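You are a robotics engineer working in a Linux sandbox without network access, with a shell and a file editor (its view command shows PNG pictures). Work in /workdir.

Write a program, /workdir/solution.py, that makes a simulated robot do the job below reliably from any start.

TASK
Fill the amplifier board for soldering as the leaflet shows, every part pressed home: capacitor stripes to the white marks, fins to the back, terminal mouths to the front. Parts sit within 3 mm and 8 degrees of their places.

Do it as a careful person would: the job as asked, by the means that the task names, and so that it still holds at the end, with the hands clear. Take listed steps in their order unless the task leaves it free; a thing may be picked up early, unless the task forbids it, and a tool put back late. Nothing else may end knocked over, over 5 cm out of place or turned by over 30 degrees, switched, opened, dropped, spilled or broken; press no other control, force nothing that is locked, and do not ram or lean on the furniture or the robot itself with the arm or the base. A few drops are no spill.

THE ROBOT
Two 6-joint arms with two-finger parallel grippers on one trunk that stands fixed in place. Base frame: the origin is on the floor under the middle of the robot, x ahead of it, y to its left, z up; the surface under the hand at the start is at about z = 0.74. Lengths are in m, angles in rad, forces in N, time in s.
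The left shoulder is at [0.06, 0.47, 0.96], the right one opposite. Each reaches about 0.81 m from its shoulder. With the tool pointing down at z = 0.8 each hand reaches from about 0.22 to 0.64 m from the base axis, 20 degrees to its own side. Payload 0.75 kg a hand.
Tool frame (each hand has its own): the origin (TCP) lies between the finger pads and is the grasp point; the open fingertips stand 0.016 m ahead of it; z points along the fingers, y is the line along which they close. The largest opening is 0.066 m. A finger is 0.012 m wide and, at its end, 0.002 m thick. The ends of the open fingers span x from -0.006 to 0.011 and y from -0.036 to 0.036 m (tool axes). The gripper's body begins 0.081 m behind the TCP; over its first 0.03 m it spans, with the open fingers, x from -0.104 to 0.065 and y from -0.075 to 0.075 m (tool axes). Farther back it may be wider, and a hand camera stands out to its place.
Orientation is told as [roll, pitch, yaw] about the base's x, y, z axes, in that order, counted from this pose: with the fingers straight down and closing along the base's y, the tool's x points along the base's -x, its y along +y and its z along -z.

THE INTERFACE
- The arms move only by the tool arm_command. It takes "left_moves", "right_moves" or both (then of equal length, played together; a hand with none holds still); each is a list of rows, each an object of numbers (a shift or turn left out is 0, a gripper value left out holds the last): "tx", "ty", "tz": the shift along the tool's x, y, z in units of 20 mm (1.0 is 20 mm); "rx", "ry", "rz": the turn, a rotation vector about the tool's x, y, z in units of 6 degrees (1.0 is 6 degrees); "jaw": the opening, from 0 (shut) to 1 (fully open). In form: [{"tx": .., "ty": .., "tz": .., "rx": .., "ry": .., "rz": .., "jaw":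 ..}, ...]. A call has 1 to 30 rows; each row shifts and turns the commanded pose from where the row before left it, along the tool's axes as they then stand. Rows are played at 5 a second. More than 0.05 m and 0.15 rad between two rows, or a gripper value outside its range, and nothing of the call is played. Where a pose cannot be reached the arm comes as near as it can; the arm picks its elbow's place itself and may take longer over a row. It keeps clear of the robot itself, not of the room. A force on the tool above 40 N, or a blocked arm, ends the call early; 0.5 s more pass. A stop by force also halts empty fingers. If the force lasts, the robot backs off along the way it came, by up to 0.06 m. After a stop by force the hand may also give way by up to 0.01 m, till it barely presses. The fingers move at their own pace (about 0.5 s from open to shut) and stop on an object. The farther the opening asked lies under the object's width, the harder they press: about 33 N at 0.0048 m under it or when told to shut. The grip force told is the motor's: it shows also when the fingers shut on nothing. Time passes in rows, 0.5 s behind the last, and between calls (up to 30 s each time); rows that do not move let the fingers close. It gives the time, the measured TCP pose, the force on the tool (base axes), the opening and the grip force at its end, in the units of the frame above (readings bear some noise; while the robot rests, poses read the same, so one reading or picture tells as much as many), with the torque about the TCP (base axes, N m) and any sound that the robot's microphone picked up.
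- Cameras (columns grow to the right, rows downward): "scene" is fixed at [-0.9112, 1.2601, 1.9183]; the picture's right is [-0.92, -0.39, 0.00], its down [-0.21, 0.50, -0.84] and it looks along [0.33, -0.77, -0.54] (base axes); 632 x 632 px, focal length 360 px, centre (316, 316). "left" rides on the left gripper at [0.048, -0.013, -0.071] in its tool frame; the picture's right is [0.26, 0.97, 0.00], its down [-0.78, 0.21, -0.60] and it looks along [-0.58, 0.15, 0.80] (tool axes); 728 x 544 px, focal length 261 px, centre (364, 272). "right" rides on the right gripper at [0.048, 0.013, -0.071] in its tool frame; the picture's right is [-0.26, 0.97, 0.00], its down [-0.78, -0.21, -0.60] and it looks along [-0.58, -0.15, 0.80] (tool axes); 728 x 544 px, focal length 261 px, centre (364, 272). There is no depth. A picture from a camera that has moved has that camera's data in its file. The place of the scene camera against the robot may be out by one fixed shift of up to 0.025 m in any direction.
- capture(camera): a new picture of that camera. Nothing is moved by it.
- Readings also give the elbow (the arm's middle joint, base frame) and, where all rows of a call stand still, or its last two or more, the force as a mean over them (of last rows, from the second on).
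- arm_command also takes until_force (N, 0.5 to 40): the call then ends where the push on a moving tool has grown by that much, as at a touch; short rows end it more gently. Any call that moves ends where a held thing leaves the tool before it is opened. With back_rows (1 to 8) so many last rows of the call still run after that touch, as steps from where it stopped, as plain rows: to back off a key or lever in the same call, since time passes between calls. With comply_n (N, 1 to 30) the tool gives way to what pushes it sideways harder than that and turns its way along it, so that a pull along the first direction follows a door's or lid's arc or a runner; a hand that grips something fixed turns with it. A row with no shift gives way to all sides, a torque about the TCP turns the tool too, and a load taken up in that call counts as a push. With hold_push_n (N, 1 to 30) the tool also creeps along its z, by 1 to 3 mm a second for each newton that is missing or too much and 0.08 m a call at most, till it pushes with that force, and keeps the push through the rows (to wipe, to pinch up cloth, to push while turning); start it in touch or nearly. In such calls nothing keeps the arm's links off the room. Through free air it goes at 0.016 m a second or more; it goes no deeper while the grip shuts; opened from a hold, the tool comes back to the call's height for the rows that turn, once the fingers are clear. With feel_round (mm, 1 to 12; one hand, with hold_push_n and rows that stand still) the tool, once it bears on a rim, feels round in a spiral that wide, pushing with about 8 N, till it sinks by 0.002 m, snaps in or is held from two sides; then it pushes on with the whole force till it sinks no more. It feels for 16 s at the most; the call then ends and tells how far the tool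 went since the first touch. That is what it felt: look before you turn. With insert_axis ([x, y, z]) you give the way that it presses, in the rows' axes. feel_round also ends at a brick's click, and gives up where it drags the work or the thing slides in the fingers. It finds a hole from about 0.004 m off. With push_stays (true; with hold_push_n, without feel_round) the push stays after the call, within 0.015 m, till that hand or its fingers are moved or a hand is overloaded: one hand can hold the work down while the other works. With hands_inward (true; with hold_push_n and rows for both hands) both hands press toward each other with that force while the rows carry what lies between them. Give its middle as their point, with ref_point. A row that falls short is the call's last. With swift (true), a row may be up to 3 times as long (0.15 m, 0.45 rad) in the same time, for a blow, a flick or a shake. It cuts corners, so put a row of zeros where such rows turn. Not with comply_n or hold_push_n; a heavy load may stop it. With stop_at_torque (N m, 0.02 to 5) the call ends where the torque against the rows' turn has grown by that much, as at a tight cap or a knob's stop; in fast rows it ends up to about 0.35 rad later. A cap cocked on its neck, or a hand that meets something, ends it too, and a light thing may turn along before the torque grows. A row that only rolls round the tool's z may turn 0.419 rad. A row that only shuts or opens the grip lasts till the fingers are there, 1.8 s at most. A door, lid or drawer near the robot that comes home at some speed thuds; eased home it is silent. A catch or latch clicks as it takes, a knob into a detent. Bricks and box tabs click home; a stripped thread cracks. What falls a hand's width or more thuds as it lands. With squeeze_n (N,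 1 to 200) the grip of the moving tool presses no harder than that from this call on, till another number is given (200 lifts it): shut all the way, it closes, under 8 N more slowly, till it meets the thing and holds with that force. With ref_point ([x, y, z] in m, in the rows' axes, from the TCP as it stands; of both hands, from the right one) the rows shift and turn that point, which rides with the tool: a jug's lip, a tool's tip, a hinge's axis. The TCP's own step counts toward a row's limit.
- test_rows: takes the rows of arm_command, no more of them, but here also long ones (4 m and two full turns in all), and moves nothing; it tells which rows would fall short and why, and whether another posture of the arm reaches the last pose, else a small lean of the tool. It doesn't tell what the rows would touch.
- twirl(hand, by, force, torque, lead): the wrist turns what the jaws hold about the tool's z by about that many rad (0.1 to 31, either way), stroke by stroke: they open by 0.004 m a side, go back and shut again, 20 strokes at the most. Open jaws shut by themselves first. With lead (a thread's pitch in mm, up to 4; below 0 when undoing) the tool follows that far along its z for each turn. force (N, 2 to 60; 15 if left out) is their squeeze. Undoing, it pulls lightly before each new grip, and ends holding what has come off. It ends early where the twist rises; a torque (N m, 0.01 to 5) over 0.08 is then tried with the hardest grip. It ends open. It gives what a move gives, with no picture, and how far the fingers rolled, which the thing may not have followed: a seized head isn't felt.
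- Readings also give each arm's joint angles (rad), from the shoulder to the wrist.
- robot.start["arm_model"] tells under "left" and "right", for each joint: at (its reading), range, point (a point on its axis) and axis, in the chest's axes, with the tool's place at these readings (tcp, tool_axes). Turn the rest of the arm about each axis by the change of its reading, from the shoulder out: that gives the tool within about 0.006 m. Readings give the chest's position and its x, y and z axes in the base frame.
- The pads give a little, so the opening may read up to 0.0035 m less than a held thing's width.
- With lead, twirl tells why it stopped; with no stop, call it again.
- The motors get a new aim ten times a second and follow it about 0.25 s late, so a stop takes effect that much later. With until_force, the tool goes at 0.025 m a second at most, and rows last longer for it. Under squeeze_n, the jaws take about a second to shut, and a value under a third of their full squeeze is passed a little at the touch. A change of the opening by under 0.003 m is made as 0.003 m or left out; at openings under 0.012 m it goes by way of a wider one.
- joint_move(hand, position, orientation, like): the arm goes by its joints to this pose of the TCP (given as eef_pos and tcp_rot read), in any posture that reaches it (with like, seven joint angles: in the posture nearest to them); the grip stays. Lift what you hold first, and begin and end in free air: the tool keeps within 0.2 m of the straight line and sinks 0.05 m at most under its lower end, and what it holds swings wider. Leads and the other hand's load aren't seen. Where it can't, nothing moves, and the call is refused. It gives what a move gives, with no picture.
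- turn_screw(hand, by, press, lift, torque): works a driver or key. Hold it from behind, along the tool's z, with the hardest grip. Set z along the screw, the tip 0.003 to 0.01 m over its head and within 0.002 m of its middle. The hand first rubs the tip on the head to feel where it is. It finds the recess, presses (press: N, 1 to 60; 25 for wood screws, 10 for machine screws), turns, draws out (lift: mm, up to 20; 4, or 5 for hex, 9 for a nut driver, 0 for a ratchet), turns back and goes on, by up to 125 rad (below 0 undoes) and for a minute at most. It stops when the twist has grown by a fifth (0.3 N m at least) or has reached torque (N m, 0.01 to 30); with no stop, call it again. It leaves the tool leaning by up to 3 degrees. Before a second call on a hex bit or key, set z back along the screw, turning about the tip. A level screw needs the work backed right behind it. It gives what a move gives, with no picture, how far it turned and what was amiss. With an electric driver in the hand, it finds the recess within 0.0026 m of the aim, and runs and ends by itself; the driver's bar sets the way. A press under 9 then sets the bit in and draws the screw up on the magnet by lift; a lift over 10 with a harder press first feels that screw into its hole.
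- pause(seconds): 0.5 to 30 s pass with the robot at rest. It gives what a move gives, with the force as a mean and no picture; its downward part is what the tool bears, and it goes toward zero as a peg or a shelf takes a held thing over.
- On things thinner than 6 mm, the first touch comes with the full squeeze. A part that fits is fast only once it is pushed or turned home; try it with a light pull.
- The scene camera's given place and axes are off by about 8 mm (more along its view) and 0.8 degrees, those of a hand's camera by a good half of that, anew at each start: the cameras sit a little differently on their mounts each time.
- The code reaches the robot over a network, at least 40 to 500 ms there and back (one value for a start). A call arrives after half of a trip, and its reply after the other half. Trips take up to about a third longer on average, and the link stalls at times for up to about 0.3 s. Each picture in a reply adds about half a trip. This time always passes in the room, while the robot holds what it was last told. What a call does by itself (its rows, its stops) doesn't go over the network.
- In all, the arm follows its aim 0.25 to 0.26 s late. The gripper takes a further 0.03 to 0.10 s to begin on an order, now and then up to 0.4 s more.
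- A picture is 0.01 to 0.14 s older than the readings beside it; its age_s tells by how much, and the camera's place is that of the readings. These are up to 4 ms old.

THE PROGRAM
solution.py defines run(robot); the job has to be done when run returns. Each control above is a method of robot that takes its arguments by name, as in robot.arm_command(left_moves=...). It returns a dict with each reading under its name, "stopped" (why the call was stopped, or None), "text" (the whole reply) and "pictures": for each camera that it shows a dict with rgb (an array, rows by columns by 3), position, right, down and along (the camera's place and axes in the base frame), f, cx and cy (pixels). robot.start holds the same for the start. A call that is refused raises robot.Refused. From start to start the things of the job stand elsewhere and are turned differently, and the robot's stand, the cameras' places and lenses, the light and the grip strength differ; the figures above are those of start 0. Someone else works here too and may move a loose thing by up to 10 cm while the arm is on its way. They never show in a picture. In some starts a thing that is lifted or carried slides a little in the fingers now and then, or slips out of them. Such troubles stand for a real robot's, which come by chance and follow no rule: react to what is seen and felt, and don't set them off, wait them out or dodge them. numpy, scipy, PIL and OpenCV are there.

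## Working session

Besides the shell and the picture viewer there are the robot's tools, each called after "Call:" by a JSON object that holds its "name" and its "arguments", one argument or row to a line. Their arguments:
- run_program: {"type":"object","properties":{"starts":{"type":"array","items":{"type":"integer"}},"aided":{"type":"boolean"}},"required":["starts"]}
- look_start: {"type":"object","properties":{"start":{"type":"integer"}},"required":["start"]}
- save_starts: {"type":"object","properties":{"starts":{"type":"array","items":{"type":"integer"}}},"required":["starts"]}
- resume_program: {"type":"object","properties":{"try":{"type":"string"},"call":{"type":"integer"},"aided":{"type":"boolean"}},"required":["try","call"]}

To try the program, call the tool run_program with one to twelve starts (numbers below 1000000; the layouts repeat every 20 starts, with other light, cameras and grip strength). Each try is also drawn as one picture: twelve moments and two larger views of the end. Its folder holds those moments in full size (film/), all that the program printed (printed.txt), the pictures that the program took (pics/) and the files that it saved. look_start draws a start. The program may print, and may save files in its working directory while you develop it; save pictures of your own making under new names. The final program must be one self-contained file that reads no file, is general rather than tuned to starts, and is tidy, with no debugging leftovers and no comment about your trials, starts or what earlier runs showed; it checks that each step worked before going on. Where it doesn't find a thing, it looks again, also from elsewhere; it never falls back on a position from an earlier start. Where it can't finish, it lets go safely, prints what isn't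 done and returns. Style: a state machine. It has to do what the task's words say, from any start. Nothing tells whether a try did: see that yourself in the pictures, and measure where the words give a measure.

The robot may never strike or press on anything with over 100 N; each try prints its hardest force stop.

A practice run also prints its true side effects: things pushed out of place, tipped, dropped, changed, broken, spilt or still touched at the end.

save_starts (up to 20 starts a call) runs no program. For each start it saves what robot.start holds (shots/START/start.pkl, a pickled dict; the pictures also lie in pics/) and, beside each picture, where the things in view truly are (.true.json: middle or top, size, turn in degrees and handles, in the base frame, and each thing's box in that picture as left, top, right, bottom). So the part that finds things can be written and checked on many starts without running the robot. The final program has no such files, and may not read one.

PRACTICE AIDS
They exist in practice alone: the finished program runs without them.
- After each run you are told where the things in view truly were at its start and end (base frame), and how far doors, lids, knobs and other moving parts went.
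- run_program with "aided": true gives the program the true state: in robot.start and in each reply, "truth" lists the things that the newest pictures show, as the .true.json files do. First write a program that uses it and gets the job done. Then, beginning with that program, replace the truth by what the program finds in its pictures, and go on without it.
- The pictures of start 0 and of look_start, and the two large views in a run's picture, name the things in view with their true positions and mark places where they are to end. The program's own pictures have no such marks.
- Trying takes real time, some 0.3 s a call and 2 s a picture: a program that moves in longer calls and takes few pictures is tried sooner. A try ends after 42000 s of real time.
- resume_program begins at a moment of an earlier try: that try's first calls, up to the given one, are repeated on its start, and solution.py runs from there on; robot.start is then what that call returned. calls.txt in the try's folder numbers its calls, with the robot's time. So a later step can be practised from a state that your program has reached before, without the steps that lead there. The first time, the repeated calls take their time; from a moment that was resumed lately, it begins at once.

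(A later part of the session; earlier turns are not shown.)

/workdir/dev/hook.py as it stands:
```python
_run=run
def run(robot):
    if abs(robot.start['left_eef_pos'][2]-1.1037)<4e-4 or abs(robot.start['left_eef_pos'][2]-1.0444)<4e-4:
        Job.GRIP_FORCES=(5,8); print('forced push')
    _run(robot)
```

```bash
cd /workdir/dev; wc -l src/* dbg.py hook.py; cat mk.sh; cat src/00_head* src/10_geom* src/30_things*
```

```text
    11 src/00_head.py
    54 src/10_geom.py
   289 src/20_edges.py
   211 src/30_things.py
   307 src/40_arm.py
   279 src/50_sight.py
   197 src/60_grips.py
   200 src/70_hands.py
   346 src/80_job.py
    76 dbg.py
     5 hook.py
  1975 total
#!/bin/bash
cd /workdir/dev; cat src/*.py "$@" > ../solution.py; cd ..; python3 -c "import solution"
"""Fill the amplifier board as the leaflet shows."""
from enum import Enum, auto
from functools import lru_cache, partial

import cv2
import numpy as np
from scipy import ndimage
from scipy.optimize import linear_sum_assignment
from scipy.spatial import ConvexHull
from scipy.spatial.transform import Rotation

# ---------------------------------------------------------------- geometry

MM = 0.001
DEG = np.pi / 180
EX, EY, EZ = np.eye(3)


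def rot(vector):
    return cv2.Rodrigues(np.asarray(vector, float))[0]


def rotvec(matrix):
    return Rotation.from_matrix(matrix).as_rotvec()


def pose(place=(0, 0, 0), axes=None):
    result = np.eye(4)
    result[:3, 3] = place
    if axes is not None:
        result[:3, :3] = axes
    return result


def inv(frame):
    return pose(-frame[:3, :3].T @ frame[:3, 3], frame[:3, :3].T)


def apply(frame, points):
    return np.asarray(points, float) @ frame[:3, :3].T + frame[:3, 3]


def nudged(frame, step):
    """The frame shifted by step[:3] and turned about its origin by step[3:], in the parent's axes."""
    return pose(frame[:3, 3] + step[:3], rot(step[3:]) @ frame[:3, :3])


def raised(frame, height):
    return pose(frame[:3, 3] + height * EZ, frame[:3, :3])


def difference(frame, other):
    """The step that nudges other into frame."""
    return np.r_[frame[:3, 3] - other[:3, 3], rotvec(frame[:3, :3] @ other[:3, :3].T)]


def spread(shift, turn):
    """A covariance for a pose from the standard deviations of its shift and turn."""
    return np.diag(np.r_[np.ones(3) * shift, np.ones(3) * turn] ** 2)


def unit(vector):
    return vector / np.maximum(np.linalg.norm(vector, axis=-1, keepdims=True), 1e-12)




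# ---------------------------------------------------------------- the things of the job (sizes in mm)

BENCH = 0.74
WHITE, DARK = (1, 0.3, 1), (-1, -1, -1)
GREEN, BLUE, PINK = range(3)
FINE = 0.8 * MM
PIN_LENGTH = 7 * MM
HALF_TURN = pose(axes=rot(np.pi * EZ))


def mm(*values):
    return np.array(values, float) * MM


def skin(corners, pitch):
    """Points spread over the hull of some corners."""
    points = []
    for a, b, c in corners[ConvexHull(corners).simplices]:
        count = int(np.ceil(2 * np.linalg.norm([a - b, b - c, c - a], axis=1).max() / pitch))
        points += [a + (b - a) * i / count + (c - a) * j / count for i in range(count + 1) for j in range(count + 1 - i)]
    points = np.vstack([corners, points])
    return points[np.unique(np.floor(points / pitch), axis=0, return_index=True)[1]]


def corners_of(low, high):
    return np.array([(x, y, z) for x in (low[0], high[0]) for y in (low[1], high[1]) for z in (low[2], high[2])]) * MM


def patch(centre, u, v, mix):
    """The rim of a rectangle with the half sides u and v."""
    return np.vstack([segment(centre + p - q, centre + p + q, -unit(p), STEP, mix, FINE) for p, q in ((u, v), (-u, v), (v, u), (-v, u))])


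class Kind:
    """A kind of part. Its frame lies at its seat, between the pins, with the axes that it has on the finished board.

    marks are pairs of a surface's normal and edges on that surface; a polar part fits only one way round.
    feet are the points that touch first; from there it has depth to go. top is where a fingertip presses it home.
    holds tell how the fingers may close on it: the hand's heading in degrees, the middle, the width, and a cost.
    firmness is the push that it bears between the fingers; leeway is how far beside its seat it still goes in.
    """

    def __init__(self, name, pins, solids, marks=(), polar=True, holds=None, top=0.0, looks=None, firmness=22):
        self.name, self.pins, self.solids, self.marks, self.polar = name, mm(*pins), solids, marks, polar
        self.firmness, self.leeway = firmness, mm(1.05, 1.05) if pins else mm(1.5, 0.55)
        self.looks = looks or solids
        self.wires = [Rod(0.55, -6.3, 0.8, y=y) for y in pins]
        body = solids[0]
        self.round = isinstance(body, Rod)
        self.height = max(solid.height for solid in solids)
        if holds is None and self.round:
            holds = [(heading, (0, 0), 2 * body.radius / MM, 0) for heading in range(0, 180, 10)]
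        elif holds is None:
            depth, width = (body.high - body.low)[:2] / MM
            holds = [(0, (0, 0), width, 3), (90, (0, 0), depth, 0)]
        self.holds = holds
        self.feet, self.depth = (np.outer(self.pins, EY) - PIN_LENGTH * EZ, PIN_LENGTH) if pins else (mm((0, 15, 0), (0, -15, 0)), 3.5 * MM)
        rim = np.vstack([solid.edges(10 * np.array(eye))[:, 0:3] for solid in solids for eye in ((1, 1, 1), (-1, -1, -1))])
        self.skin = skin(np.vstack([rim] + [self.feet]), 4 * MM)
        low = self.skin[(self.skin[:, 2] > 0) & (self.skin[:, 2] < 15 * MM)]
        self.core = 0.7 * low + 0.3 * low.mean(0)
        self.top = mm(top, 0, 0) + self.height * EZ

    def outline(self, eye):
        """The edges that an eye in the part's frame sees."""
        rows = [solid.edges(eye, pitch=FINE, creases=not (self.round and self.polar)) for solid in self.looks]
        rows += [sides[np.abs(sides[:, 5]) > 0.5] for sides in (wire.edges(eye, pitch=FINE) for wire in self.wires)]
        rows += [edges for normal, edges in self.marks if unit(eye - edges[0, 0:3]) @ normal > 0.33]
        rows = np.vstack(rows)
        return rows[unhidden(eye, rows[:, 0:3], [(np.eye(4), self.looks)], -0.4 * MM)]


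def capacitor(name, pitch, radius, height, lid):
    top, stripe, bright = mm(0, 0, height + 0.15), 33 * DEG, (1, 1, 0.5)
    marks = [(EZ, arc(top, lid * MM, STEP, bright, (np.pi / 2 + 0.7, 2.5 * np.pi - 0.7), FINE))]
    for side in (-1, 1):
        outward = np.array([side * np.sin(stripe), np.cos(stripe), 0])
        inward, spoke = side * np.cross(EZ, outward), unit(np.array([1.0, side, 0])) * 0.87 * lid * MM
        marks += [(EZ, segment(top + outward * lid * MM, top + outward * (radius - 0.6) * MM, inward, STEP, bright, FINE)),
                  (outward, segment((outward * radius + 2 * EZ) * MM, (outward * radius + (height - 1) * EZ) * MM, inward, STEP, bright, FINE)),
                  (EZ, segment(top - spoke, top + spoke, np.cross(EZ, spoke), LINE, DARK, FINE))]
    return Kind(name, (pitch / 2, -pitch / 2), [Rod(radius - 0.07, 0.4, height - 0.02 * height)], marks)


def block(depth, width, height):
    return Box((-depth / 2, -width / 2, 0), (depth / 2, width / 2, height))


FUSE = Kind("fuse", (), [Roll(4.95, 9.6, 18.9, 5), Roll(4.95, -18.9, -9.6, 5), Roll(4.7, -9.6, 9.6, 5)], polar=False,
            holds=[(90, (0, 0), 9.5, 0)], firmness=18)
TERMINAL = Kind("terminal block", (5, -5), [block(12.8, 19.4, 19)],
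                [(EZ, arc(mm(0, y, 19.7), 2.55 * MM, STEP, (1, 0.7, 0), pitch=FINE)) for y in (5, -5)]
                + [(-EX, patch(mm(-6.4, y, 6), mm(0, 3.2, 0), mm(0, 0, 3.6), (0, -0.3, -1))) for y in (5, -5)])
RELAY = Kind("relay", (11, -4, -11), [block(12.5, 28.6, 25.1)], [(EZ, patch(mm(0, 11.6, 25.1), mm(5, 0, 0), mm(0, 1.5, 0), DARK))])
RECTIFIER = Kind("rectifier", (12.5, 2.5, -5, -12.5), [Box((-2.8, -15, 0), (2.8, 11, 21)), Box((-2.8, 11, 0), (2.8, 15, 17))],
                 holds=[(90, (0, 0), 5.6, 0), (0, (0, 0), 30, 10)])
COIL = Kind("coil", (6, -6), [Rod(8.85, 0, 21.1)], polar=False, firmness=14)
RESISTOR = Kind("resistor", (4.5, -4.5), [block(9.85, 13.8, 26)], polar=False,
                holds=[(0, (0, 0), 13.8, 3), (90, (0, 0), 9.85, 0)] + [(side * 35.5, (0, 0), 16.95, 42) for side in (-1, 1)])
SLIM = capacitor("slim capacitor", 5.5, 6.5, 24, 4.25)
MEDIUM = capacitor("medium capacitor", 7.5, 9, 32.1, 5.9)
PACKAGE = Box((-2.5, -7.75, 0), (2.2, 7.75, 21.3))
TRANSISTOR = Kind("transistor", (5.5, 0, -5.5), [Box((2.2, -11.9, 0), (13.4, 11.9, 32.2)), PACKAGE],
                  [(-EX, carried(pose(mm(-2.7, 0, 15), rot(-np.pi / 2 * EY)), arc(np.zeros(3), 2.8 * MM, STEP, span=(-1.9, 1.9), pitch=FINE)))],
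                  holds=[(0, (4.5, 0), 23.8, 3), (90, (5.45, 0), 15.9, 0)] + [(side * 41, (6.6, -side), 25.3, 15) for side in (-1, 1)], top=3.7,
                  looks=[PACKAGE, Box((2.2, -11.9, 0), (4.7, 11.9, 32.2))] + [Box((4.7, y - 0.65, 0), (13.4, y + 0.65, 32.2)) for y in np.linspace(-11.25, 11.25, 5)])
BIG = capacitor("big capacitor", 10, 14.95, 42, 9.9)
PINNED = (TERMINAL, RELAY, RECTIFIER, COIL, RESISTOR, SLIM, MEDIUM, TRANSISTOR, BIG)

# The leaflet's steps, each with its places on the amplifier board.
LEAFLET = (
    ((FUSE, -43, 113), (FUSE, -43, 62)),
    ((TERMINAL, -43, -82), (TERMINAL, -43, -117)),
    ((RELAY, 43, -112), (RECTIFIER, 0, 110)),
    ((COIL, 0, -108), (COIL, -43, -47)),
    ((RESISTOR, 0, -3), (RESISTOR, 0, 28), (RESISTOR, 0, -34), (RESISTOR, 0, -65)),
    ((SLIM, 0, 62), (SLIM, -43, -15)),
    ((MEDIUM, 43, 23), (MEDIUM, -43, 18)),
    ((TRANSISTOR, 41, -20), (TRANSISTOR, 41, -64)),
    ((BIG, 43, 66), (BIG, 43, 113)),
)
FUSE_SEAT = mm(0, 0.25, 4.5)     # where a fuse lies in its clips, from the middle of their print


def print_of(kind, centre):
    """The white print and the holes of one place."""
    boxes = {FUSE: (17.7, 45.7), TERMINAL: (15.6, 22.5), RELAY: (15.7, 31.6), RECTIFIER: (8.6, 32.5), RESISTOR: (12.6, 16.6)}
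    rings = {COIL: 10.75, SLIM: 8.25, MEDIUM: 10.75, BIG: 16.75}
    halved = kind.round and kind.polar
    if kind in boxes:
        rows = [rectangle(centre, mm(*boxes[kind]), LINE, WHITE)]
    elif halved:
        radius = rings[kind] * MM
        rows = [arc(centre, radius, LINE, WHITE, (np.pi + 0.1, 2 * np.pi - 0.1)), arc(centre, radius + 0.4 * MM, STEP, WHITE, (0, np.pi))]
        rows += [segment(centre + side * radius * EX, centre + side * mm(2.5, 0, 0), EY, STEP, WHITE) for side in (-1, 1)]
    elif kind.round:
        rows = [arc(centre, rings[kind] * MM, LINE, WHITE)]
    else:
        rows = [rectangle(centre + mm(9.05, 0, 0), mm(10.2, 27.5), STEP, WHITE), segment(centre + mm(-4.3, -13.3, 0), centre + mm(-4.3, 13.3, 0), EX, LINE, WHITE)]
        rows += [segment(centre + mm(-4.3, y, 0), centre + mm(3.9, y, 0), EY, LINE, WHITE) for y in (-13.3, 13.3)]
    for y in kind.pins:
        rows.append(arc(centre + y * EY, 0.9 * MM, STEP, DARK))
        if y < 0 or not halved:
            rows.append(arc(centre + y * EY, 2.4 * MM, STEP, WHITE, pitch=2.5 * MM))
    return np.vstack(rows)


class Board:
    """The amplifier board in its holder; the frame lies on its top, on the middle row."""
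    LEVEL = BENCH + 51.8 * MM
    PATCHES = ((GREEN, (-90, -165), (90, 165), -1), (GREEN, (-65, -140), (65, 140), 1))
    solids = [Box((-64, -140, -6), (66, 140, -0.6))] + [Box((-42, side * 134, -40), (44, side * 162, 4)) for side in (-1, 1)]
    solids += [Box((-50.5, y + side * 9.8, 0), (-35.5, y + side * 21.5, 14.5)) for kind, _, y in LEAFLET[0] for side in (-1, 1)]
    edges = np.vstack([print_of(kind, mm(x, y, 0)) for step in LEAFLET for kind, x, y in step]
                      + [segment(mm(65.8, -138, 0), mm(65.8, 138, 0), -EX, STEP, (0, 1, -1), 4 * MM)])

    @classmethod
    def outline(cls, eye):
        return cls.edges


class Tray:
    """The blue job board with its slotted strips and the fuses' cradles; the frame lies on the middle of its top."""
    LEVEL = BENCH + 12 * MM
    SIZE = mm(309, 798.6)
    ROWS, SLOT, TOP = (-75, 0, 75), (185, 375), 12.5
    CRADLES, CRADLE_SEAT = ((-105, 45), (-105, -45)), 6.4
    LEDGE = -156.2      # a transistor stands there on its heat sink, with its pins hanging over the front edge
    PATCHES = ((BLUE, (-185, -430), (185, 430), -0.5), (BLUE, (-155, -400), (155, 400), 0.3), (PINK, (-155, -400), (155, 400), -1),
               *((PINK, (x - 15, side * 280 - 95), (x + 15, side * 280 + 95), 3) for x in ROWS for side in (-1, 1)))
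    strips = [Box((x - 15, side * 185, 0), (x + 15, side * 375, 12.5)) for x in ROWS for side in (-1, 1)]
    posts = [Box((x + a * 5.5, y + b * 11.4, 0), (x + a * 10, y + b * 18.6, 11)) for x, y in CRADLES for a in (-1, 1) for b in (-1, 1)]
    solids = strips + posts + [Box((-155, -400, -12), (155, 400, -0.6))]
    surroundings = [Box((-400, -900, -60), (400, 900, -12)), Box((200, -260, -12), (400, 260, 330))]       # the bench and the leaflet
    edges = np.vstack([rectangle(np.zeros(3), SIZE, STEP, (-1, 0, 1), 5 * MM), rectangle(np.zeros(3), SIZE - 12.4 * MM, LINE, (1, 1, 0), 5 * MM)]
                      + [segment(mm(x + a * 1.42, side * 186, 12.5), mm(x + a * 1.42, side * 374, 12.5), a * EX, STEP, (1, 0.5, 0.5), 3 * MM)
                         for x in ROWS for side in (-1, 1) for a in (-1, 1)])

    @classmethod
    def outline(cls, eye):
        return np.vstack([cls.edges] + [strip.edges(eye, STEP, (1, 0, -0.7), pitch=2.5 * MM) for strip in cls.strips])


class Hand:
    """The gripper in its tool frame. A finger's y counts outward from half the opening."""
    OPENING, PAD, TIP = 66 * MM, mm(2.5, 0, 12), mm(5.5, 0, 17)
    FINGER = np.array([(-1.5, 0, 15.5), (6.5, 0.3, 17), (-1.5, 2, 15.5), (6.5, 2.2, 17), (-23.5, 6, -45), (-26, 7, -54), (-22, 7.5, -59), (17.6, 7.8, -59),
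                       (25.2, 7.2, -52), (23.8, 6.4, -44.5), (16.6, 27.7, -58.4), (21.9, 21.1, -41.1), (25.2, 25.6, -44.9), (16.9, 21, -29),
                       (-16.9, 21, -29), (-24, 26, -50)]) * MM
    LINES = (((-1.35, -0.11, 14.8), (-23.3, 6.04, -45.3), (1, 0, -0.3)), ((7.6, 1.0, 16.8), (16.9, 21.0, -29.0), (-1, -0.5, -0.3)))
    FINGER_SKIN = np.vstack([FINGER[:4], skin(FINGER, 4 * MM)])
    BODY = np.vstack([skin(corners_of(*box), 10 * MM) for box in (((-25, -77, -110), (25, 77, -74)), ((-105, -29, -146), (30, 29, -98)),
                                                                  ((-30, -30, -215), (32, 30, -146)))])
    CAMERA = skin(corners_of((-9, -9, -19), (9, 9, 0)), 4 * MM)

    @classmethod
    def points(cls, mount, *gaps):
        """Points on the surface of the whole hand, with the fingers at each of these openings."""
        fingers = [(cls.FINGER_SKIN + gap / 2 * EY) * (1, side, 1) for gap in gaps for side in (-1, 1)]
        return np.vstack(fingers + [cls.BODY, apply(mount, cls.CAMERA)])

    @classmethod
    def fingers(cls, gap):
        return [(cls.FINGER + gap / 2 * EY) * (1, side, 1) for side in (-1, 1)]

    @classmethod
    def outline(cls, gap):
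        return np.vstack([segment((mm(*start) + gap / 2 * EY) * (1, side, 1), (mm(*end) + gap / 2 * EY) * (1, side, 1),
                                  np.multiply(inward, (1, side, 1)), STEP, DARK, MM) for start, end, inward in cls.LINES for side in (-1, 1)])
```

```bash
cd /workdir/dev; cat src/20_edges* src/40_arm*
```

```text
# ---------------------------------------------------------------- fitting shapes to pictures

STEP, LINE, ANY = 0, 1, 2      # an edge that is brighter inside, a thin bright line, any change of colour


class View:
    """A picture with the pose of its camera and a mask of the pixels that may be used."""

    def __init__(self, picture, camera):
        self.rgb = picture["rgb"].astype(np.float32)
        self.f = picture["f"]
        self.centre = np.array([picture["cx"], picture["cy"]]) - 0.5
        self.camera = camera
        self.free = np.ones(self.rgb.shape[:2], bool)
        self.fits = []

    def project(self, points):
        local = apply(inv(self.camera), points)
        depth = np.maximum(local[..., 2:], 1e-4)
        return self.centre + self.f * local[..., :2] / depth, local[..., 2]

    def usable(self, points, margin=3):
        pixels, depth = self.project(points)
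        height, width = self.free.shape
        inside = (depth > 0.01) & (pixels > margin).all(-1) & (pixels < (width - 1 - margin, height - 1 - margin)).all(-1)
        index = np.rint(pixels * inside[..., None]).astype(int)
        return inside & self.free[index[..., 1], index[..., 0]]

    def colours(self, pixels):
        grid = pixels.astype(np.float32).reshape(len(pixels), -1, 2)
        return cv2.remap(self.rgb, grid, None, cv2.INTER_LINEAR, borderMode=cv2.BORDER_REPLICATE).reshape(pixels.shape[:-1] + (3,))


def edge_points(points, along, inward, kind, mix=(1, 1, 1)):
    """Rows of: point, direction, inner side, colour mix that shows the edge, kind."""
    rows = np.empty((len(points), 13))
    rows[:, 0:3], rows[:, 3:6], rows[:, 6:9], rows[:, 9:12], rows[:, 12] = points, along, inward, unit(np.array(mix, float)), kind
    return rows


def segment(start, end, inward, kind, mix=(1, 1, 1), pitch=1.5 * MM):
    start, end = np.array(start, float), np.array(end, float)
    count = max(1, int(round(np.linalg.norm(end - start) / pitch)) - 1)
    share = (np.arange(count) + 1) / (count + 1)
    return edge_points(start + share[:, None] * (end - start), unit(end - start), inward, kind, mix)


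def arc(centre, radius, kind, mix=(1, 1, 1), span=(0, 2 * np.pi), pitch=1.5 * MM):
    count = max(4, int(radius * (span[1] - span[0]) / pitch))
    angle = span[0] + (np.arange(count) + 0.5) / count * (span[1] - span[0])
    outward = np.c_[np.cos(angle), np.sin(angle), np.zeros(count)]
    return edge_points(centre + radius * outward, np.cross(EZ, outward), -outward, kind, mix)


def rectangle(centre, size, kind, mix=(1, 1, 1), pitch=1.5 * MM):
    a, b = EX * size[0] / 2, EY * size[1] / 2
    return np.vstack([segment(centre + p - q, centre + p + q, -unit(p), kind, mix, pitch)
                      for p, q in ((a, b), (-a, b), (b, a), (-b, a))])


def carried(frame, edges):
    result = edges.copy()
    result[:, 0:3] = apply(frame, edges[:, 0:3])
    result[:, 3:6] = edges[:, 3:6] @ frame[:3, :3].T
    result[:, 6:9] = edges[:, 6:9] @ frame[:3, :3].T
    return result


class Box:
    """An upright box between two corners."""

    def __init__(self, low, high):
        self.low, self.high = np.minimum(low, high) * MM, np.maximum(low, high) * MM
        self.height = self.high[2]

    def distance(self, points):
        beyond = np.maximum(self.low - points, points - self.high)
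        return np.linalg.norm(np.maximum(beyond, 0), axis=1) + np.minimum(beyond.max(1), 0)

    def hides(self, eye, points, grow):
        ray = points - eye
        ray = np.where(np.abs(ray) < 1e-9, 1e-9, ray)
        a, b = (self.low - grow - eye) / ray, (self.high + grow - eye) / ray
        near, far = np.minimum(a, b).max(1), np.maximum(a, b).min(1)
        return (near < far) & (near < 1) & (far > 0)

    def edges(self, eye, kind=ANY, mix=(1, 1, 1), creases=True, pitch=1.5 * MM):
        rows, corner = [np.empty((0, 13))], (self.low, self.high)
        for along in range(3):
            i, j = (along + 1) % 3, (along + 2) % 3
            for si, sj in ((0, 0), (0, 1), (1, 0), (1, 1)):
                start = self.low.copy()
                start[i], start[j] = corner[si][i], corner[sj][j]
                end = start.copy()
                end[along] = self.high[along]
                facing = int((eye[i] > start[i]) == si) + int((eye[j] > start[j]) == sj)
                inward = np.eye(3)[i] * (1 - 2 * si) + np.eye(3)[j] * (1 - 2 * sj)
                if facing == 1:
                    rows.append(segment(start, end, inward, kind, mix, pitch))
                elif facing == 2 and creases:
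                    rows.append(segment(start, end, np.eye(3)[i] * (1 - 2 * si) - np.eye(3)[j] * (1 - 2 * sj), ANY, pitch=pitch))
        return np.vstack(rows)


class Rod:
    """An upright cylinder."""

    def __init__(self, radius, bottom, top, x=0.0, y=0.0):
        self.radius, self.bottom, self.top, self.axis = radius * MM, bottom * MM, top * MM, np.array([x, y, 0.0]) * MM
        self.height = self.top

    def distance(self, points):
        beyond = np.c_[np.hypot(*(points - self.axis)[:, :2].T) - self.radius, np.maximum(self.bottom - points[:, 2], points[:, 2] - self.top)]
        return np.linalg.norm(np.maximum(beyond, 0), axis=1) + np.minimum(beyond.max(1), 0)

    def hides(self, eye, points, grow):
        ray, start = points - eye, eye - self.axis
        a, b = (ray[:, :2] ** 2).sum(1) + 1e-12, ray[:, :2] @ start[:2]
        root = b * b - a * (start[:2] @ start[:2] - max(self.radius + grow, 0) ** 2)
        half = np.sqrt(np.maximum(root, 0))
        rise = np.where(np.abs(ray[:, 2]) < 1e-9, 1e-9, ray[:, 2])
        p, q = (self.bottom - grow - eye[2]) / rise, (self.top + grow - eye[2]) / rise
        near, far = np.maximum((-b - half) / a, np.minimum(p, q)), np.minimum((half - b) / a, np.maximum(p, q))
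        return (root > 0) & (near < far) & (near < 1) & (far > 0)

    def edges(self, eye, kind=ANY, mix=(1, 1, 1), creases=True, pitch=1.5 * MM):
        toward = eye - self.axis
        facing = np.arctan2(toward[1], toward[0])
        half = np.arccos(min(1.0, self.radius / np.linalg.norm(toward[:2])))
        near, far = (facing - half, facing + half), (facing + half, facing - half + 2 * np.pi)
        rows = []
        for side in near:
            outward = np.array([np.cos(side), np.sin(side), 0])
            foot = self.axis + self.radius * outward
            rows.append(segment(foot + self.bottom * EZ, foot + self.top * EZ, -outward, kind, mix, pitch))
        for height, up in ((self.top, 1), (self.bottom, -1)):
            centre = self.axis + height * EZ
            if (eye[2] - height) * up > 0:
                rows.append(arc(centre, self.radius, kind, mix, far, pitch))
                if creases:
                    rows.append(arc(centre, self.radius, ANY, span=near, pitch=pitch))
            else:
                rim = arc(centre, self.radius, kind, mix, near, pitch)
                rim[:, 6:9] = -up * EZ
                rows.append(rim)
        return np.vstack(rows)


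class Roll:
    """A cylinder that lies along y at some height."""

    def __init__(self, radius, start, end, height):
        self.rod, self.frame = Rod(radius, start, end), pose(height * MM * EZ, rot(-EX * np.pi / 2))
        self.back, self.height = inv(self.frame), (height + radius) * MM

    def distance(self, points):
        return self.rod.distance(apply(self.back, points))

    def hides(self, eye, points, grow):
        return self.rod.hides(apply(self.back, eye), apply(self.back, points), grow)

    def edges(self, eye, **style):
        return carried(self.frame, self.rod.edges(apply(self.back, eye), **style))


def unhidden(eye, points, bodies, grow):
    """Which points the eye sees past the bodies, which are pairs of a pose and a list of solids."""
    seen = np.ones(len(points), bool)
    for frame, solids in bodies:
        back = inv(frame)
        local_eye, local = apply(back, eye), apply(back, points)
        for solid in solids:
            seen &= ~solid.hides(local_eye, local, grow)
    return seen


class Profiles:
    """How strongly the picture shows each edge point's kind of edge, along the normal through that point."""
    FINE = 0.5      # pixels from one sample to the next

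    def __init__(self, view, edges, pivot, reach, thin=2.5):
        pixels, depth = view.project(edges[:, 0:3])
        tangent = unit(view.project(edges[:, 0:3] + 1e-4 * edges[:, 3:6])[0] - pixels)
        normal = np.c_[-tangent[:, 1], tangent[:, 0]]
        inner = view.project(edges[:, 0:3] + 1e-4 * edges[:, 6:9])[0] - pixels
        normal *= np.where((inner * normal).sum(1) < 0, -1, 1)[:, None]
        cell = np.c_[np.floor(pixels / thin), np.abs(normal[:, 0]) > 0.7]
        self.index = keep = np.sort(np.unique(cell, axis=0, return_index=True)[1])
        edges, pixels, depth, tangent, normal = edges[keep], pixels[keep], depth[keep], tangent[keep], normal[keep]
        self.edges, self.pixels, self.normal = edges, pixels, normal

        slope = np.c_[normal, -(normal * (pixels - view.centre)).sum(1) / view.f] * (view.f / depth)[:, None]
        slope = slope @ view.camera[:3, :3].T
        self.jacobian = np.c_[slope, np.cross(edges[:, 0:3] - pivot, slope)]

        self.half = int(reach / self.FINE)
        offsets = np.arange(-self.half - 8, self.half + 9) * self.FINE
        line = pixels[:, None] + offsets[None, :, None] * normal[:, None]
        colour = sum(view.colours(line + side * tangent[:, None]) for side in (-1, 0, 1)) / 3
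        gain = 130 / (40 + ndimage.maximum_filter1d(ndimage.uniform_filter1d(colour.max(2), 5, axis=1), 13, axis=1))
        mixed = (colour * edges[:, None, 9:12]).sum(2)
        step = 2 * ndimage.gaussian_filter1d(mixed, 1.6, axis=1, order=1)
        ridge = -5 * ndimage.gaussian_filter1d(mixed, 1.8, axis=1, order=2)
        change = 2 * np.linalg.norm(ndimage.gaussian_filter1d(colour, 1.6, axis=1, order=1), axis=2)
        kind = edges[:, 12:13]
        self.raw = np.where(kind == STEP, step, np.where(kind == LINE, ridge, change))[:, 8:-8]
        level = np.maximum(self.raw, 0) * np.minimum(gain[:, 8:-8], 1.5)
        self.strength = level ** 2 / (level ** 2 + 6.0 ** 2)
        middle = self.raw[:, 1:-1]
        self.peak = np.pad((middle > self.raw[:, :-2]) & (middle >= self.raw[:, 2:]), ((0, 0), (1, 1)))
        self.peak &= self.raw > 0.45 * ndimage.maximum_filter1d(self.raw, 9, axis=1)

    def score(self, steps, blur):
        """For each step of the shape, how well its edges then lie on edges of the picture."""
        peaks = self.strength * self.peak
        field = np.minimum(ndimage.gaussian_filter1d(peaks, blur / self.FINE, axis=1, mode="constant") * 2.5 * blur / self.FINE, 1)
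        field = np.pad(field - field.mean(1, keepdims=True), ((0, 0), (1, 1))).astype(np.float32)
        index = np.rint((self.jacobian / self.FINE).astype(np.float32) @ steps.T.astype(np.float32)).astype(np.int32)
        return np.take_along_axis(field, np.clip(index + self.half + 1, 0, 2 * self.half + 2), axis=1).sum(0)

    def match(self, step, width):
        """The offset of the edge that each point belongs to, and its weight."""
        expected = self.jacobian @ step
        offsets = np.arange(-self.half, self.half + 1) * self.FINE
        merit = self.strength * self.peak / (1 + ((offsets - expected[:, None]) / width) ** 2) ** 2
        best = np.clip(merit.argmax(1), 1, 2 * self.half - 1)
        rows = np.arange(len(best))
        a, b, c = (self.raw[rows, best + k] for k in (-1, 0, 1))
        found = offsets[best] + self.FINE * np.clip(0.5 * (a - c) / np.minimum(a - 2 * b + c, -1e-6), -0.5, 0.5)
        return found, self.strength[rows, best] * self.peak[rows, best] / (1 + ((found - expected) / width) ** 2) ** 2


class Fit:
    """A pose fitted to pictures, its covariance, the number of edge points in view, and the share of them that agree."""
    CHANCE = 0.3

    def __init__(self, frame, covariance, count=0, agreement=0.0):
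        self.frame, self.covariance, self.count, self.agreement = frame, covariance, count, agreement
        self.evidence = count * (agreement - self.CHANCE)


def fit_pose(views, outline, prior, covariance, noise=0.6, start=None):
    """Fit a shape's pose. outline(view, frame) gives the edge points that the view would show of it."""
    random = np.random.default_rng(0)
    information = np.linalg.inv(covariance)
    frame = prior if start is None else start
    for stage, reach in enumerate((None, 7, 4, 3)):
        sets = [(view, outline(view, frame)) for view in views]
        sets = [(view, edges) for view, edges in sets if len(edges) > 3]
        if not sets:
            return Fit(prior, covariance)
        step, scatter = np.zeros(6), np.linalg.cholesky(covariance)
        if stage == 0:
            reach = max(np.percentile(np.linalg.norm(Profiles(view, edges[::5], frame[:3, 3], 1).jacobian @ scatter, axis=1), 70)
                        for view, edges in sets) * 3
            reach = float(np.clip(reach, 5, 45))
        profiles = [Profiles(view, edges, frame[:3, 3], reach, 2.5 if stage else 4.0) for view, edges in sets]
        offset = difference(frame, prior)
        if stage == 0:
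            step = search(profiles, scatter, information, offset, reach, random)
        for width in ((2.5, 1.5, 1.0, 1.0), (1.5, 1.0, 0.8), (1.0, 0.7, 0.7), (0.7, 0.7))[stage]:
            normal, pull, weights = information.copy(), -information @ offset, []
            for each in profiles:
                found, weight = each.match(step, width)
                normal += each.jacobian.T @ (each.jacobian * weight[:, None]) / noise ** 2
                pull += each.jacobian.T @ (found * weight) / noise ** 2
                weights.append(weight)
            step = np.linalg.solve(normal, pull)
        frame = nudged(frame, step)
        weights = np.concatenate(weights)
        result = Fit(frame, np.linalg.inv(normal), len(weights), weights.mean())
    return result


def search(profiles, scatter, information, offset, reach, random):
    """The best of many random steps, drawn ever closer around the best ones so far."""
    steps = np.vstack([np.zeros(6), random.standard_normal((1500, 6)) @ scatter.T])
    blur = reach / 7
    while True:
        merit = sum(each.score(steps, max(blur, 1.0)) for each in profiles)
        merit -= np.einsum("ij,jk,ik->i", steps + offset, information, steps + offset) * 0.5
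        best = steps[np.argsort(-merit)[:25]]
        if blur < 0.8:
            return best[0]
        blur *= 0.65
        shape = np.linalg.cholesky(0.3 * np.cov(best.T) + scatter @ scatter.T * (0.5 * blur / reach) ** 2)
        steps = np.vstack([best, np.repeat(best, 30, axis=0) + random.standard_normal((750, 6)) @ shape.T])




# ---------------------------------------------------------------- arms

JOINTS = [0, 1, 3, 4, 5, 6]     # the readings hold one joint that the arm hasn't
DOWN = np.diag([-1.0, 1.0, -1.0])


def cross_matrix(vector):
    return np.array([[0, -vector[2], vector[1]], [vector[2], 0, -vector[0]], [-vector[1], vector[0], 0]])
< truncated lines 300-303 >
...et."""
    result = np.eye(6)
    result[:3, 3:] = -cross_matrix(offset)
    return result


def both(axes):
    return np.kron(np.eye(2), axes)


class Chain:
    """An arm's joints as its model tells them."""

    def __init__(self, model, chest):
        self.zero, self.range = np.array(model["at"])[JOINTS], np.array(model["range"])[JOINTS]
        self.points, self.axes = np.array(model["point"])[JOINTS] + chest, unit(np.array(model["axis"])[JOINTS])
        self.tool = pose(model["tcp"] + chest, Rotation.from_matrix(np.array(model["tool_axes"]).T).as_matrix())

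    def forward(self, joints):
        """The tool's pose and its Jacobian."""
        turn, shift, axes, points = np.eye(3), np.zeros(3), np.empty((6, 3)), np.empty((6, 3))
        for i in range(6):
            axes[i], points[i] = turn @ self.axes[i], turn @ self.points[i] + shift
            turn = turn @ rot(self.axes[i] * (joints[i] - self.zero[i]))
            shift = points[i] - turn @ self.points[i]
        tool = pose(shift, turn) @ self.tool
        return tool, np.vstack([np.cross(axes, tool[:3, 3] - points).T, axes.T])

    def posture(self, tool):
        """The joints for a pose, with the elbow up and the wrist bent down; None where it is out of reach."""
        shoulder, elbow, wrist = self.points[[1, 2, 4]]
        upper, fore, hand = (np.linalg.norm(link) for link in (elbow - shoulder, wrist - elbow, self.tool[:3, 3] - wrist))
        reach = apply(tool, -hand * EZ) - shoulder
        cosine = (reach @ reach - upper ** 2 - fore ** 2) / (2 * upper * fore)
        if abs(cosine) > 0.999:
            return None
        ahead, bend = np.cross(self.axes[1], EZ), np.arccos(cosine)
        first, second = (np.arctan2(link @ ahead, link[2]) for link in (elbow - shoulder, wrist - elbow))
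        slope = np.arctan2(np.hypot(*reach[:2]), reach[2]) - np.arctan2(fore * np.sin(bend), upper + fore * cosine)
        mirror = np.sign(self.axes[0, 2])
        arm = self.zero[:3] + (mirror * np.arctan2(np.cross(ahead, reach)[2], ahead @ reach), slope - first, bend - second + first)
        rest = self.forward(np.r_[arm, 0, 0, 0])[0][:3, :3].T @ tool[:3, :3]
        return np.r_[arm, Rotation.from_matrix(rest).as_euler("ZYZ") * (mirror, 1, mirror)]

    def inverse(self, tool, joints):
        """The joints for a pose, found from joints nearby; None where it is out of reach."""
        joints = np.array(joints, float)
        for _ in range(40):
            reached, jacobian = self.forward(joints)
            error = difference(tool, reached)
            if np.abs(error).max() < 1e-6:
                return joints
            step = np.linalg.solve(jacobian.T @ jacobian + 1e-7 * np.eye(6), jacobian.T @ error)
            joints += step * min(1, 0.3 / np.abs(step).max())
        return None


class Sighting:
    """What a picture told of a thing's pose in the camera's frame, as a step about the eye.

    predict() gives that pose as the calibration has it, and how the calibration's state moves it.
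    """

    def __init__(self, predict, noise, frame, information, pull=0.0):
        self.predict, self.noise, self.frame, self.information, self.pull = predict, noise, frame, information, pull

    def linearised(self):
        predicted, slope = self.predict()
        return slope, self.pull + self.information @ difference(self.frame @ inv(predicted), np.eye(4))


class Calibration:
    """A Kalman filter for what the readings don't tell.

    For each arm: the joints' offsets, their sag, the step of its base and that of its camera; then the steps of the tray and the board.
    """
    OFFSET, SAG, BASE, MOUNT, SIZE = slice(0, 6), slice(6, 9), slice(9, 15), slice(15, 21), 21
    TRAY, BOARD = slice(42, 48), slice(48, 54)

    def __init__(self):
        arm = np.r_[[0.035] * 6, [0.012] * 3, [6 * MM] * 3, [0.01] * 3, [6 * MM] * 3, [0.55 * DEG] * 3]
        fixture = np.r_[40 * MM, 40 * MM, 0.3 * MM, 0.002, 0.002, 6 * DEG]
        self.prior = np.diag(np.r_[arm, arm, fixture, fixture] ** 2)
        heights = [self.TRAY.start + 2, self.BOARD.start + 2]
        self.prior[np.ix_(heights, heights)] += (8 * MM) ** 2
        self.state, self.covariance = np.zeros(54), self.prior.copy()
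        self.first_sightings = []       # kept and solved anew as a whole, until the calibration is settled

    def expected(self, slope, noise):
        return slope @ self.covariance @ slope.T + noise

    def doubt(self, first, deviations):
        index = first + np.arange(len(deviations))
        self.covariance[index, index] += np.square(deviations)

    def update(self, slope, noise, information, pull):
        gain = self.covariance @ slope.T @ np.linalg.inv(np.eye(6) + information @ self.expected(slope, noise))
        self.state = self.state + gain @ pull
        covariance = self.covariance - gain @ information @ slope @ self.covariance
        self.covariance = (covariance + covariance.T) / 2

    def learn(self, sighting):
        if self.first_sightings is None:
            slope, pull = sighting.linearised()
            self.update(slope, sighting.noise, sighting.information, pull)
        else:
            self.first_sightings.append(sighting)
            self.solve()

    def solve(self):
        for _ in range(3):
            point, terms = self.state, [(sighting, *sighting.linearised()) for sighting in self.first_sightings]
            self.state, self.covariance = np.zeros(len(point)), self.prior
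            for sighting, slope, pull in terms:
                self.update(slope, 4 * sighting.noise, sighting.information, pull + sighting.information @ slope @ (point - self.state))

    def settle(self):
        """From now on follow the sightings one by one, measuring from the tray where it is."""
        self.first_sightings = None
        self.update(np.eye(len(self.state))[self.TRAY], spread(0.1 * MM, 2e-4), 1e12 * np.eye(6), np.zeros(6))


class Arm:
    """One arm: its readings, where its tool truly is, and moves that allow for the play in its joints."""
    PLAY = np.array([5.5, 15.0, 4.0, 3.0, 2.5, 4.0]) * 1e-3       # half the dead band of each joint
    DROOP = np.array([0.0, -14.0, 8.0, 0.0, -6.0, 0.0]) * 1e-3    # aim minus reading in the middle of that band
    STIFFNESS = np.array([78.0, 230.0, 200.0, 52.0, 80.0, 10.0])     # N m per rad

    def __init__(self, robot, name, calibration):
        self.robot, self.name, self.calibration = robot, name, calibration
        self.side = 1 if name == "left" else -1
        self.first = 0 if name == "left" else Calibration.SIZE
        start = robot.start
        self.chain = Chain(start["arm_model"][name], np.array(start["chest position"]))
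        self.shoulder = self.chain.points[1]
        self.sounds = ""
        self.read(start)
        self.told_mount = inv(self.told) @ camera_pose(start["pictures"][name])
        self.aim, self.last_look = self.joints.copy(), self.joints.copy()
        self.lead = np.array([self.DROOP - self.PLAY, self.DROOP + self.PLAY])     # aim minus reading on the way down and up

    def read(self, reply):
        self.joints = np.array(reply[self.name + "_joint angles"])[JOINTS]
        self.refine(pose(reply[self.name + "_eef_pos"], Rotation.from_euler("xyz", reply[self.name + "_tcp_rot"]).as_matrix() @ DOWN))
        self.gap = reply[self.name + "_finger_gap"]
        self.force = np.array(reply.get(self.name + "_mean force", reply[self.name + "_ft_force"]))
        self.listen(reply)

    def listen(self, reply):
        self.sounds += str(reply.get("heard", ""))

    def refine(self, told):
        """Take the joints from a told pose of the tool, which is given more finely than they are."""
        exact = self.chain.inverse(told, self.joints)
        if exact is not None and np.abs(exact - self.joints).max() < 0.04:
            self.joints = exact
        self.told = told

    # where things truly are

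    def part(self, piece):
        return self.calibration.state[self.first:self.first + Calibration.SIZE][piece]

    def base(self):
        return nudged(pose(self.shoulder), self.part(Calibration.BASE)) @ pose(-self.shoulder)

    def sag(self, joints):
        """How each joint's sag moves it; it grows with the reach beyond that joint."""
        result = np.zeros((6, 3))
        result[[1, 2, 4], [0, 1, 2]] = self.chain.forward(joints)[1][2, [1, 2, 4]] / 0.5 + (1.0, 0.7, 0.1)
        return result

    def bend(self, joints):
        return self.part(Calibration.OFFSET) + self.sag(joints) @ self.part(Calibration.SAG)

    def tool_at(self, joints):
        return self.base() @ self.chain.forward(joints + self.bend(joints))[0]

    def joints_for(self, tool, near):
        true = self.chain.inverse(inv(self.base()) @ tool, near + self.bend(near))
        return None if true is None else true - self.bend(true)

    def posture(self, tool, spare=None):
        """The joints for a true pose. With a spare for the shoulder, only such as leave room for corrections."""
        true = self.chain.posture(inv(self.base()) @ tool)
        if true is None:
            return None
        joints = true - self.bend(true)
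        room = ((0, 0, 0.28, 0, 1.9, 0), (0, 0, 0, 0, 0, 0)) if spare is None else ((0.1, 0.1, 0.5, 0.1, 2.1, 0.1), (-0.1, -spare, -0.3, -0.1, -0.1, -0.1))
        low, high = self.chain.range.T + room
        return joints if (joints > low).all() and (joints < high).all() and (spare is None or true[2] > 0.6) else None

    @property
    def tool(self):
        return self.tool_at(self.joints)

    frame = tool

    @property
    def mount(self):
        return nudged(self.told_mount, self.part(Calibration.MOUNT))

    def camera_at(self, joints):
        """The camera's pose, and how the calibration's state moves it."""
        tool, jacobian = self.chain.forward(joints + self.bend(joints))
        base, mount = self.base(), self.mount
        camera = base @ tool @ mount
        turning = both(base[:3, :3]) @ lever(tool[:3, :3] @ mount[:3, 3]) @ jacobian
        slope = np.zeros((6, len(self.calibration.state)))
        slope[:, self.first:self.first + Calibration.SIZE] = np.c_[
            turning, turning @ self.sag(joints), lever(camera[:3, 3] - apply(base, self.shoulder)), both((base @ tool)[:3, :3])]
        return camera, slope

    def seen_from_camera(self):
        """The tool's pose in the camera's frame, and how the calibration's state moves it."""
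        slope = np.zeros((6, len(self.calibration.state)))
        slope[:, self.first:self.first + Calibration.SIZE][:, Calibration.MOUNT] = -both(self.mount[:3, :3].T)
        return inv(self.mount), slope

    # moving

    def play(self, aims, opening=None, still=0):
        """Send the joints' aims as rows. Returns whether they were played to the end."""
        last, rows = self.chain.forward(self.aim)[0], []
        for aim in aims:
            new = self.chain.forward(aim)[0]
            step = difference(new, last)
            count = int(np.ceil(max(np.linalg.norm(step[:3]) / 0.049, np.linalg.norm(step[3:]) / 0.147, 1e-9)))
            for _ in range(count):
                local = both(last[:3, :3].T) @ step / count
                rows.append(dict(zip(("tx", "ty", "tz", "rx", "ry", "rz"), map(float, np.r_[local[:3] / 0.02, local[3:] / (6 * DEG)]))))
                last = nudged(last, step / count)
            self.aim = aim
        rows += [{"tx": 0.0} for _ in range(still)]
        if opening is not None:
            rows[0]["jaw"] = float(np.clip(opening / Hand.OPENING, 0, 1))
        for first in range(0, len(rows), 30):
            reply = self.robot.arm_command(**{self.name + "_moves": rows[first:first + 30]})
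            self.read(reply)
            if reply["stopped"] or "out of reach" in reply["text"]:
                self.aim = self.joints.copy()
                return False
        return True

    def follow(self, path, opening=None, still=0, learn=True):
        """Go through a list of joint readings, each joint's aim leading by its play."""
        lead, anchor, way, aims = np.clip(self.aim - self.joints, *self.lead), self.joints, np.zeros(6), []
        for joints in path:
            moved = np.abs(joints - anchor) > 0.0006
            way = np.where(moved, np.sign(joints - anchor), way)
            anchor = np.where(moved, joints, anchor)
            lead = np.where(way > 0, self.lead[1], np.where(way < 0, self.lead[0], lead))
            aims.append(joints + lead)
        played = self.play(aims, opening, still)
        if learn and played:
            miss = np.clip(path[-1] - self.joints, -0.012, 0.012) * np.abs(way)
            self.lead += miss * np.array([np.where(way < 0, 0.4, 0.15), np.where(way > 0, 0.4, 0.15)])
            middle, half = self.lead.mean(0), np.clip((self.lead[1] - self.lead[0]) / 2, 0.3 * self.PLAY, 1.7 * self.PLAY)
            self.lead = np.array([middle - half, middle + half])
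        return played

    def press(self, shift, force, point, rows=1):
        """Aim at the tool's pose moved by a shift, and beyond it by what the joints give under a force at a point."""
        tool, jacobian = self.chain.forward(self.joints + self.bend(self.joints))
        jacobian = lever(point - self.tool[:3, 3]) @ jacobian
        motion = np.linalg.solve(jacobian.T @ jacobian + np.diag([0, 1, 1, 0, 0, 0]) * 1e-3, jacobian[:3].T @ shift)
        torque = jacobian[:3].T @ force
        way = np.clip((motion + torque / self.STIFFNESS) / (2 * self.PLAY), -1, 1)
        way[1] = np.sign(torque[1])
        aim = self.joints + motion + self.lead.mean(0) + way * (self.lead[1] - self.lead[0]) / 2 + torque / self.STIFFNESS
        aim = np.clip(aim, self.chain.range[:, 0] + 0.01, self.chain.range[:, 1] - 0.01)
        return self.play([self.aim + (aim - self.aim) * (i + 1) / rows for i in range(rows)])

    def line(self, goal, stride=0.02):
        """The joints along the straight line to a pose of the tool; None where it leaves the arm's reach."""
        start, joints, path = self.tool, self.joints, []
        step = difference(goal, start)
        count = int(np.ceil(max(np.linalg.norm(step[:3]) / stride, np.linalg.norm(step[3:]) / 0.1, 1e-9)))
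        for i in range(1, count + 1):
            joints = self.joints_for(nudged(start, step * i / count), joints)
            if joints is None:
                return None
            path.append(joints)
        return path

    def sweep(self, start, goal):
        """The joints along the straight line in their own space."""
        step = difference(self.tool_at(goal), self.tool_at(start))
        count = int(np.ceil(max(np.linalg.norm(step[:3]) / 0.035, np.abs(goal - start).max() / 0.12, np.linalg.norm(step[3:]) / 0.12, 1e-9)))
        return [start + (goal - start) * i / count for i in range(1, count + 1)]


def camera_pose(picture):
    return pose(picture["position"], Rotation.from_matrix(np.array([picture["right"], picture["down"], picture["along"]]).T).as_matrix())
```

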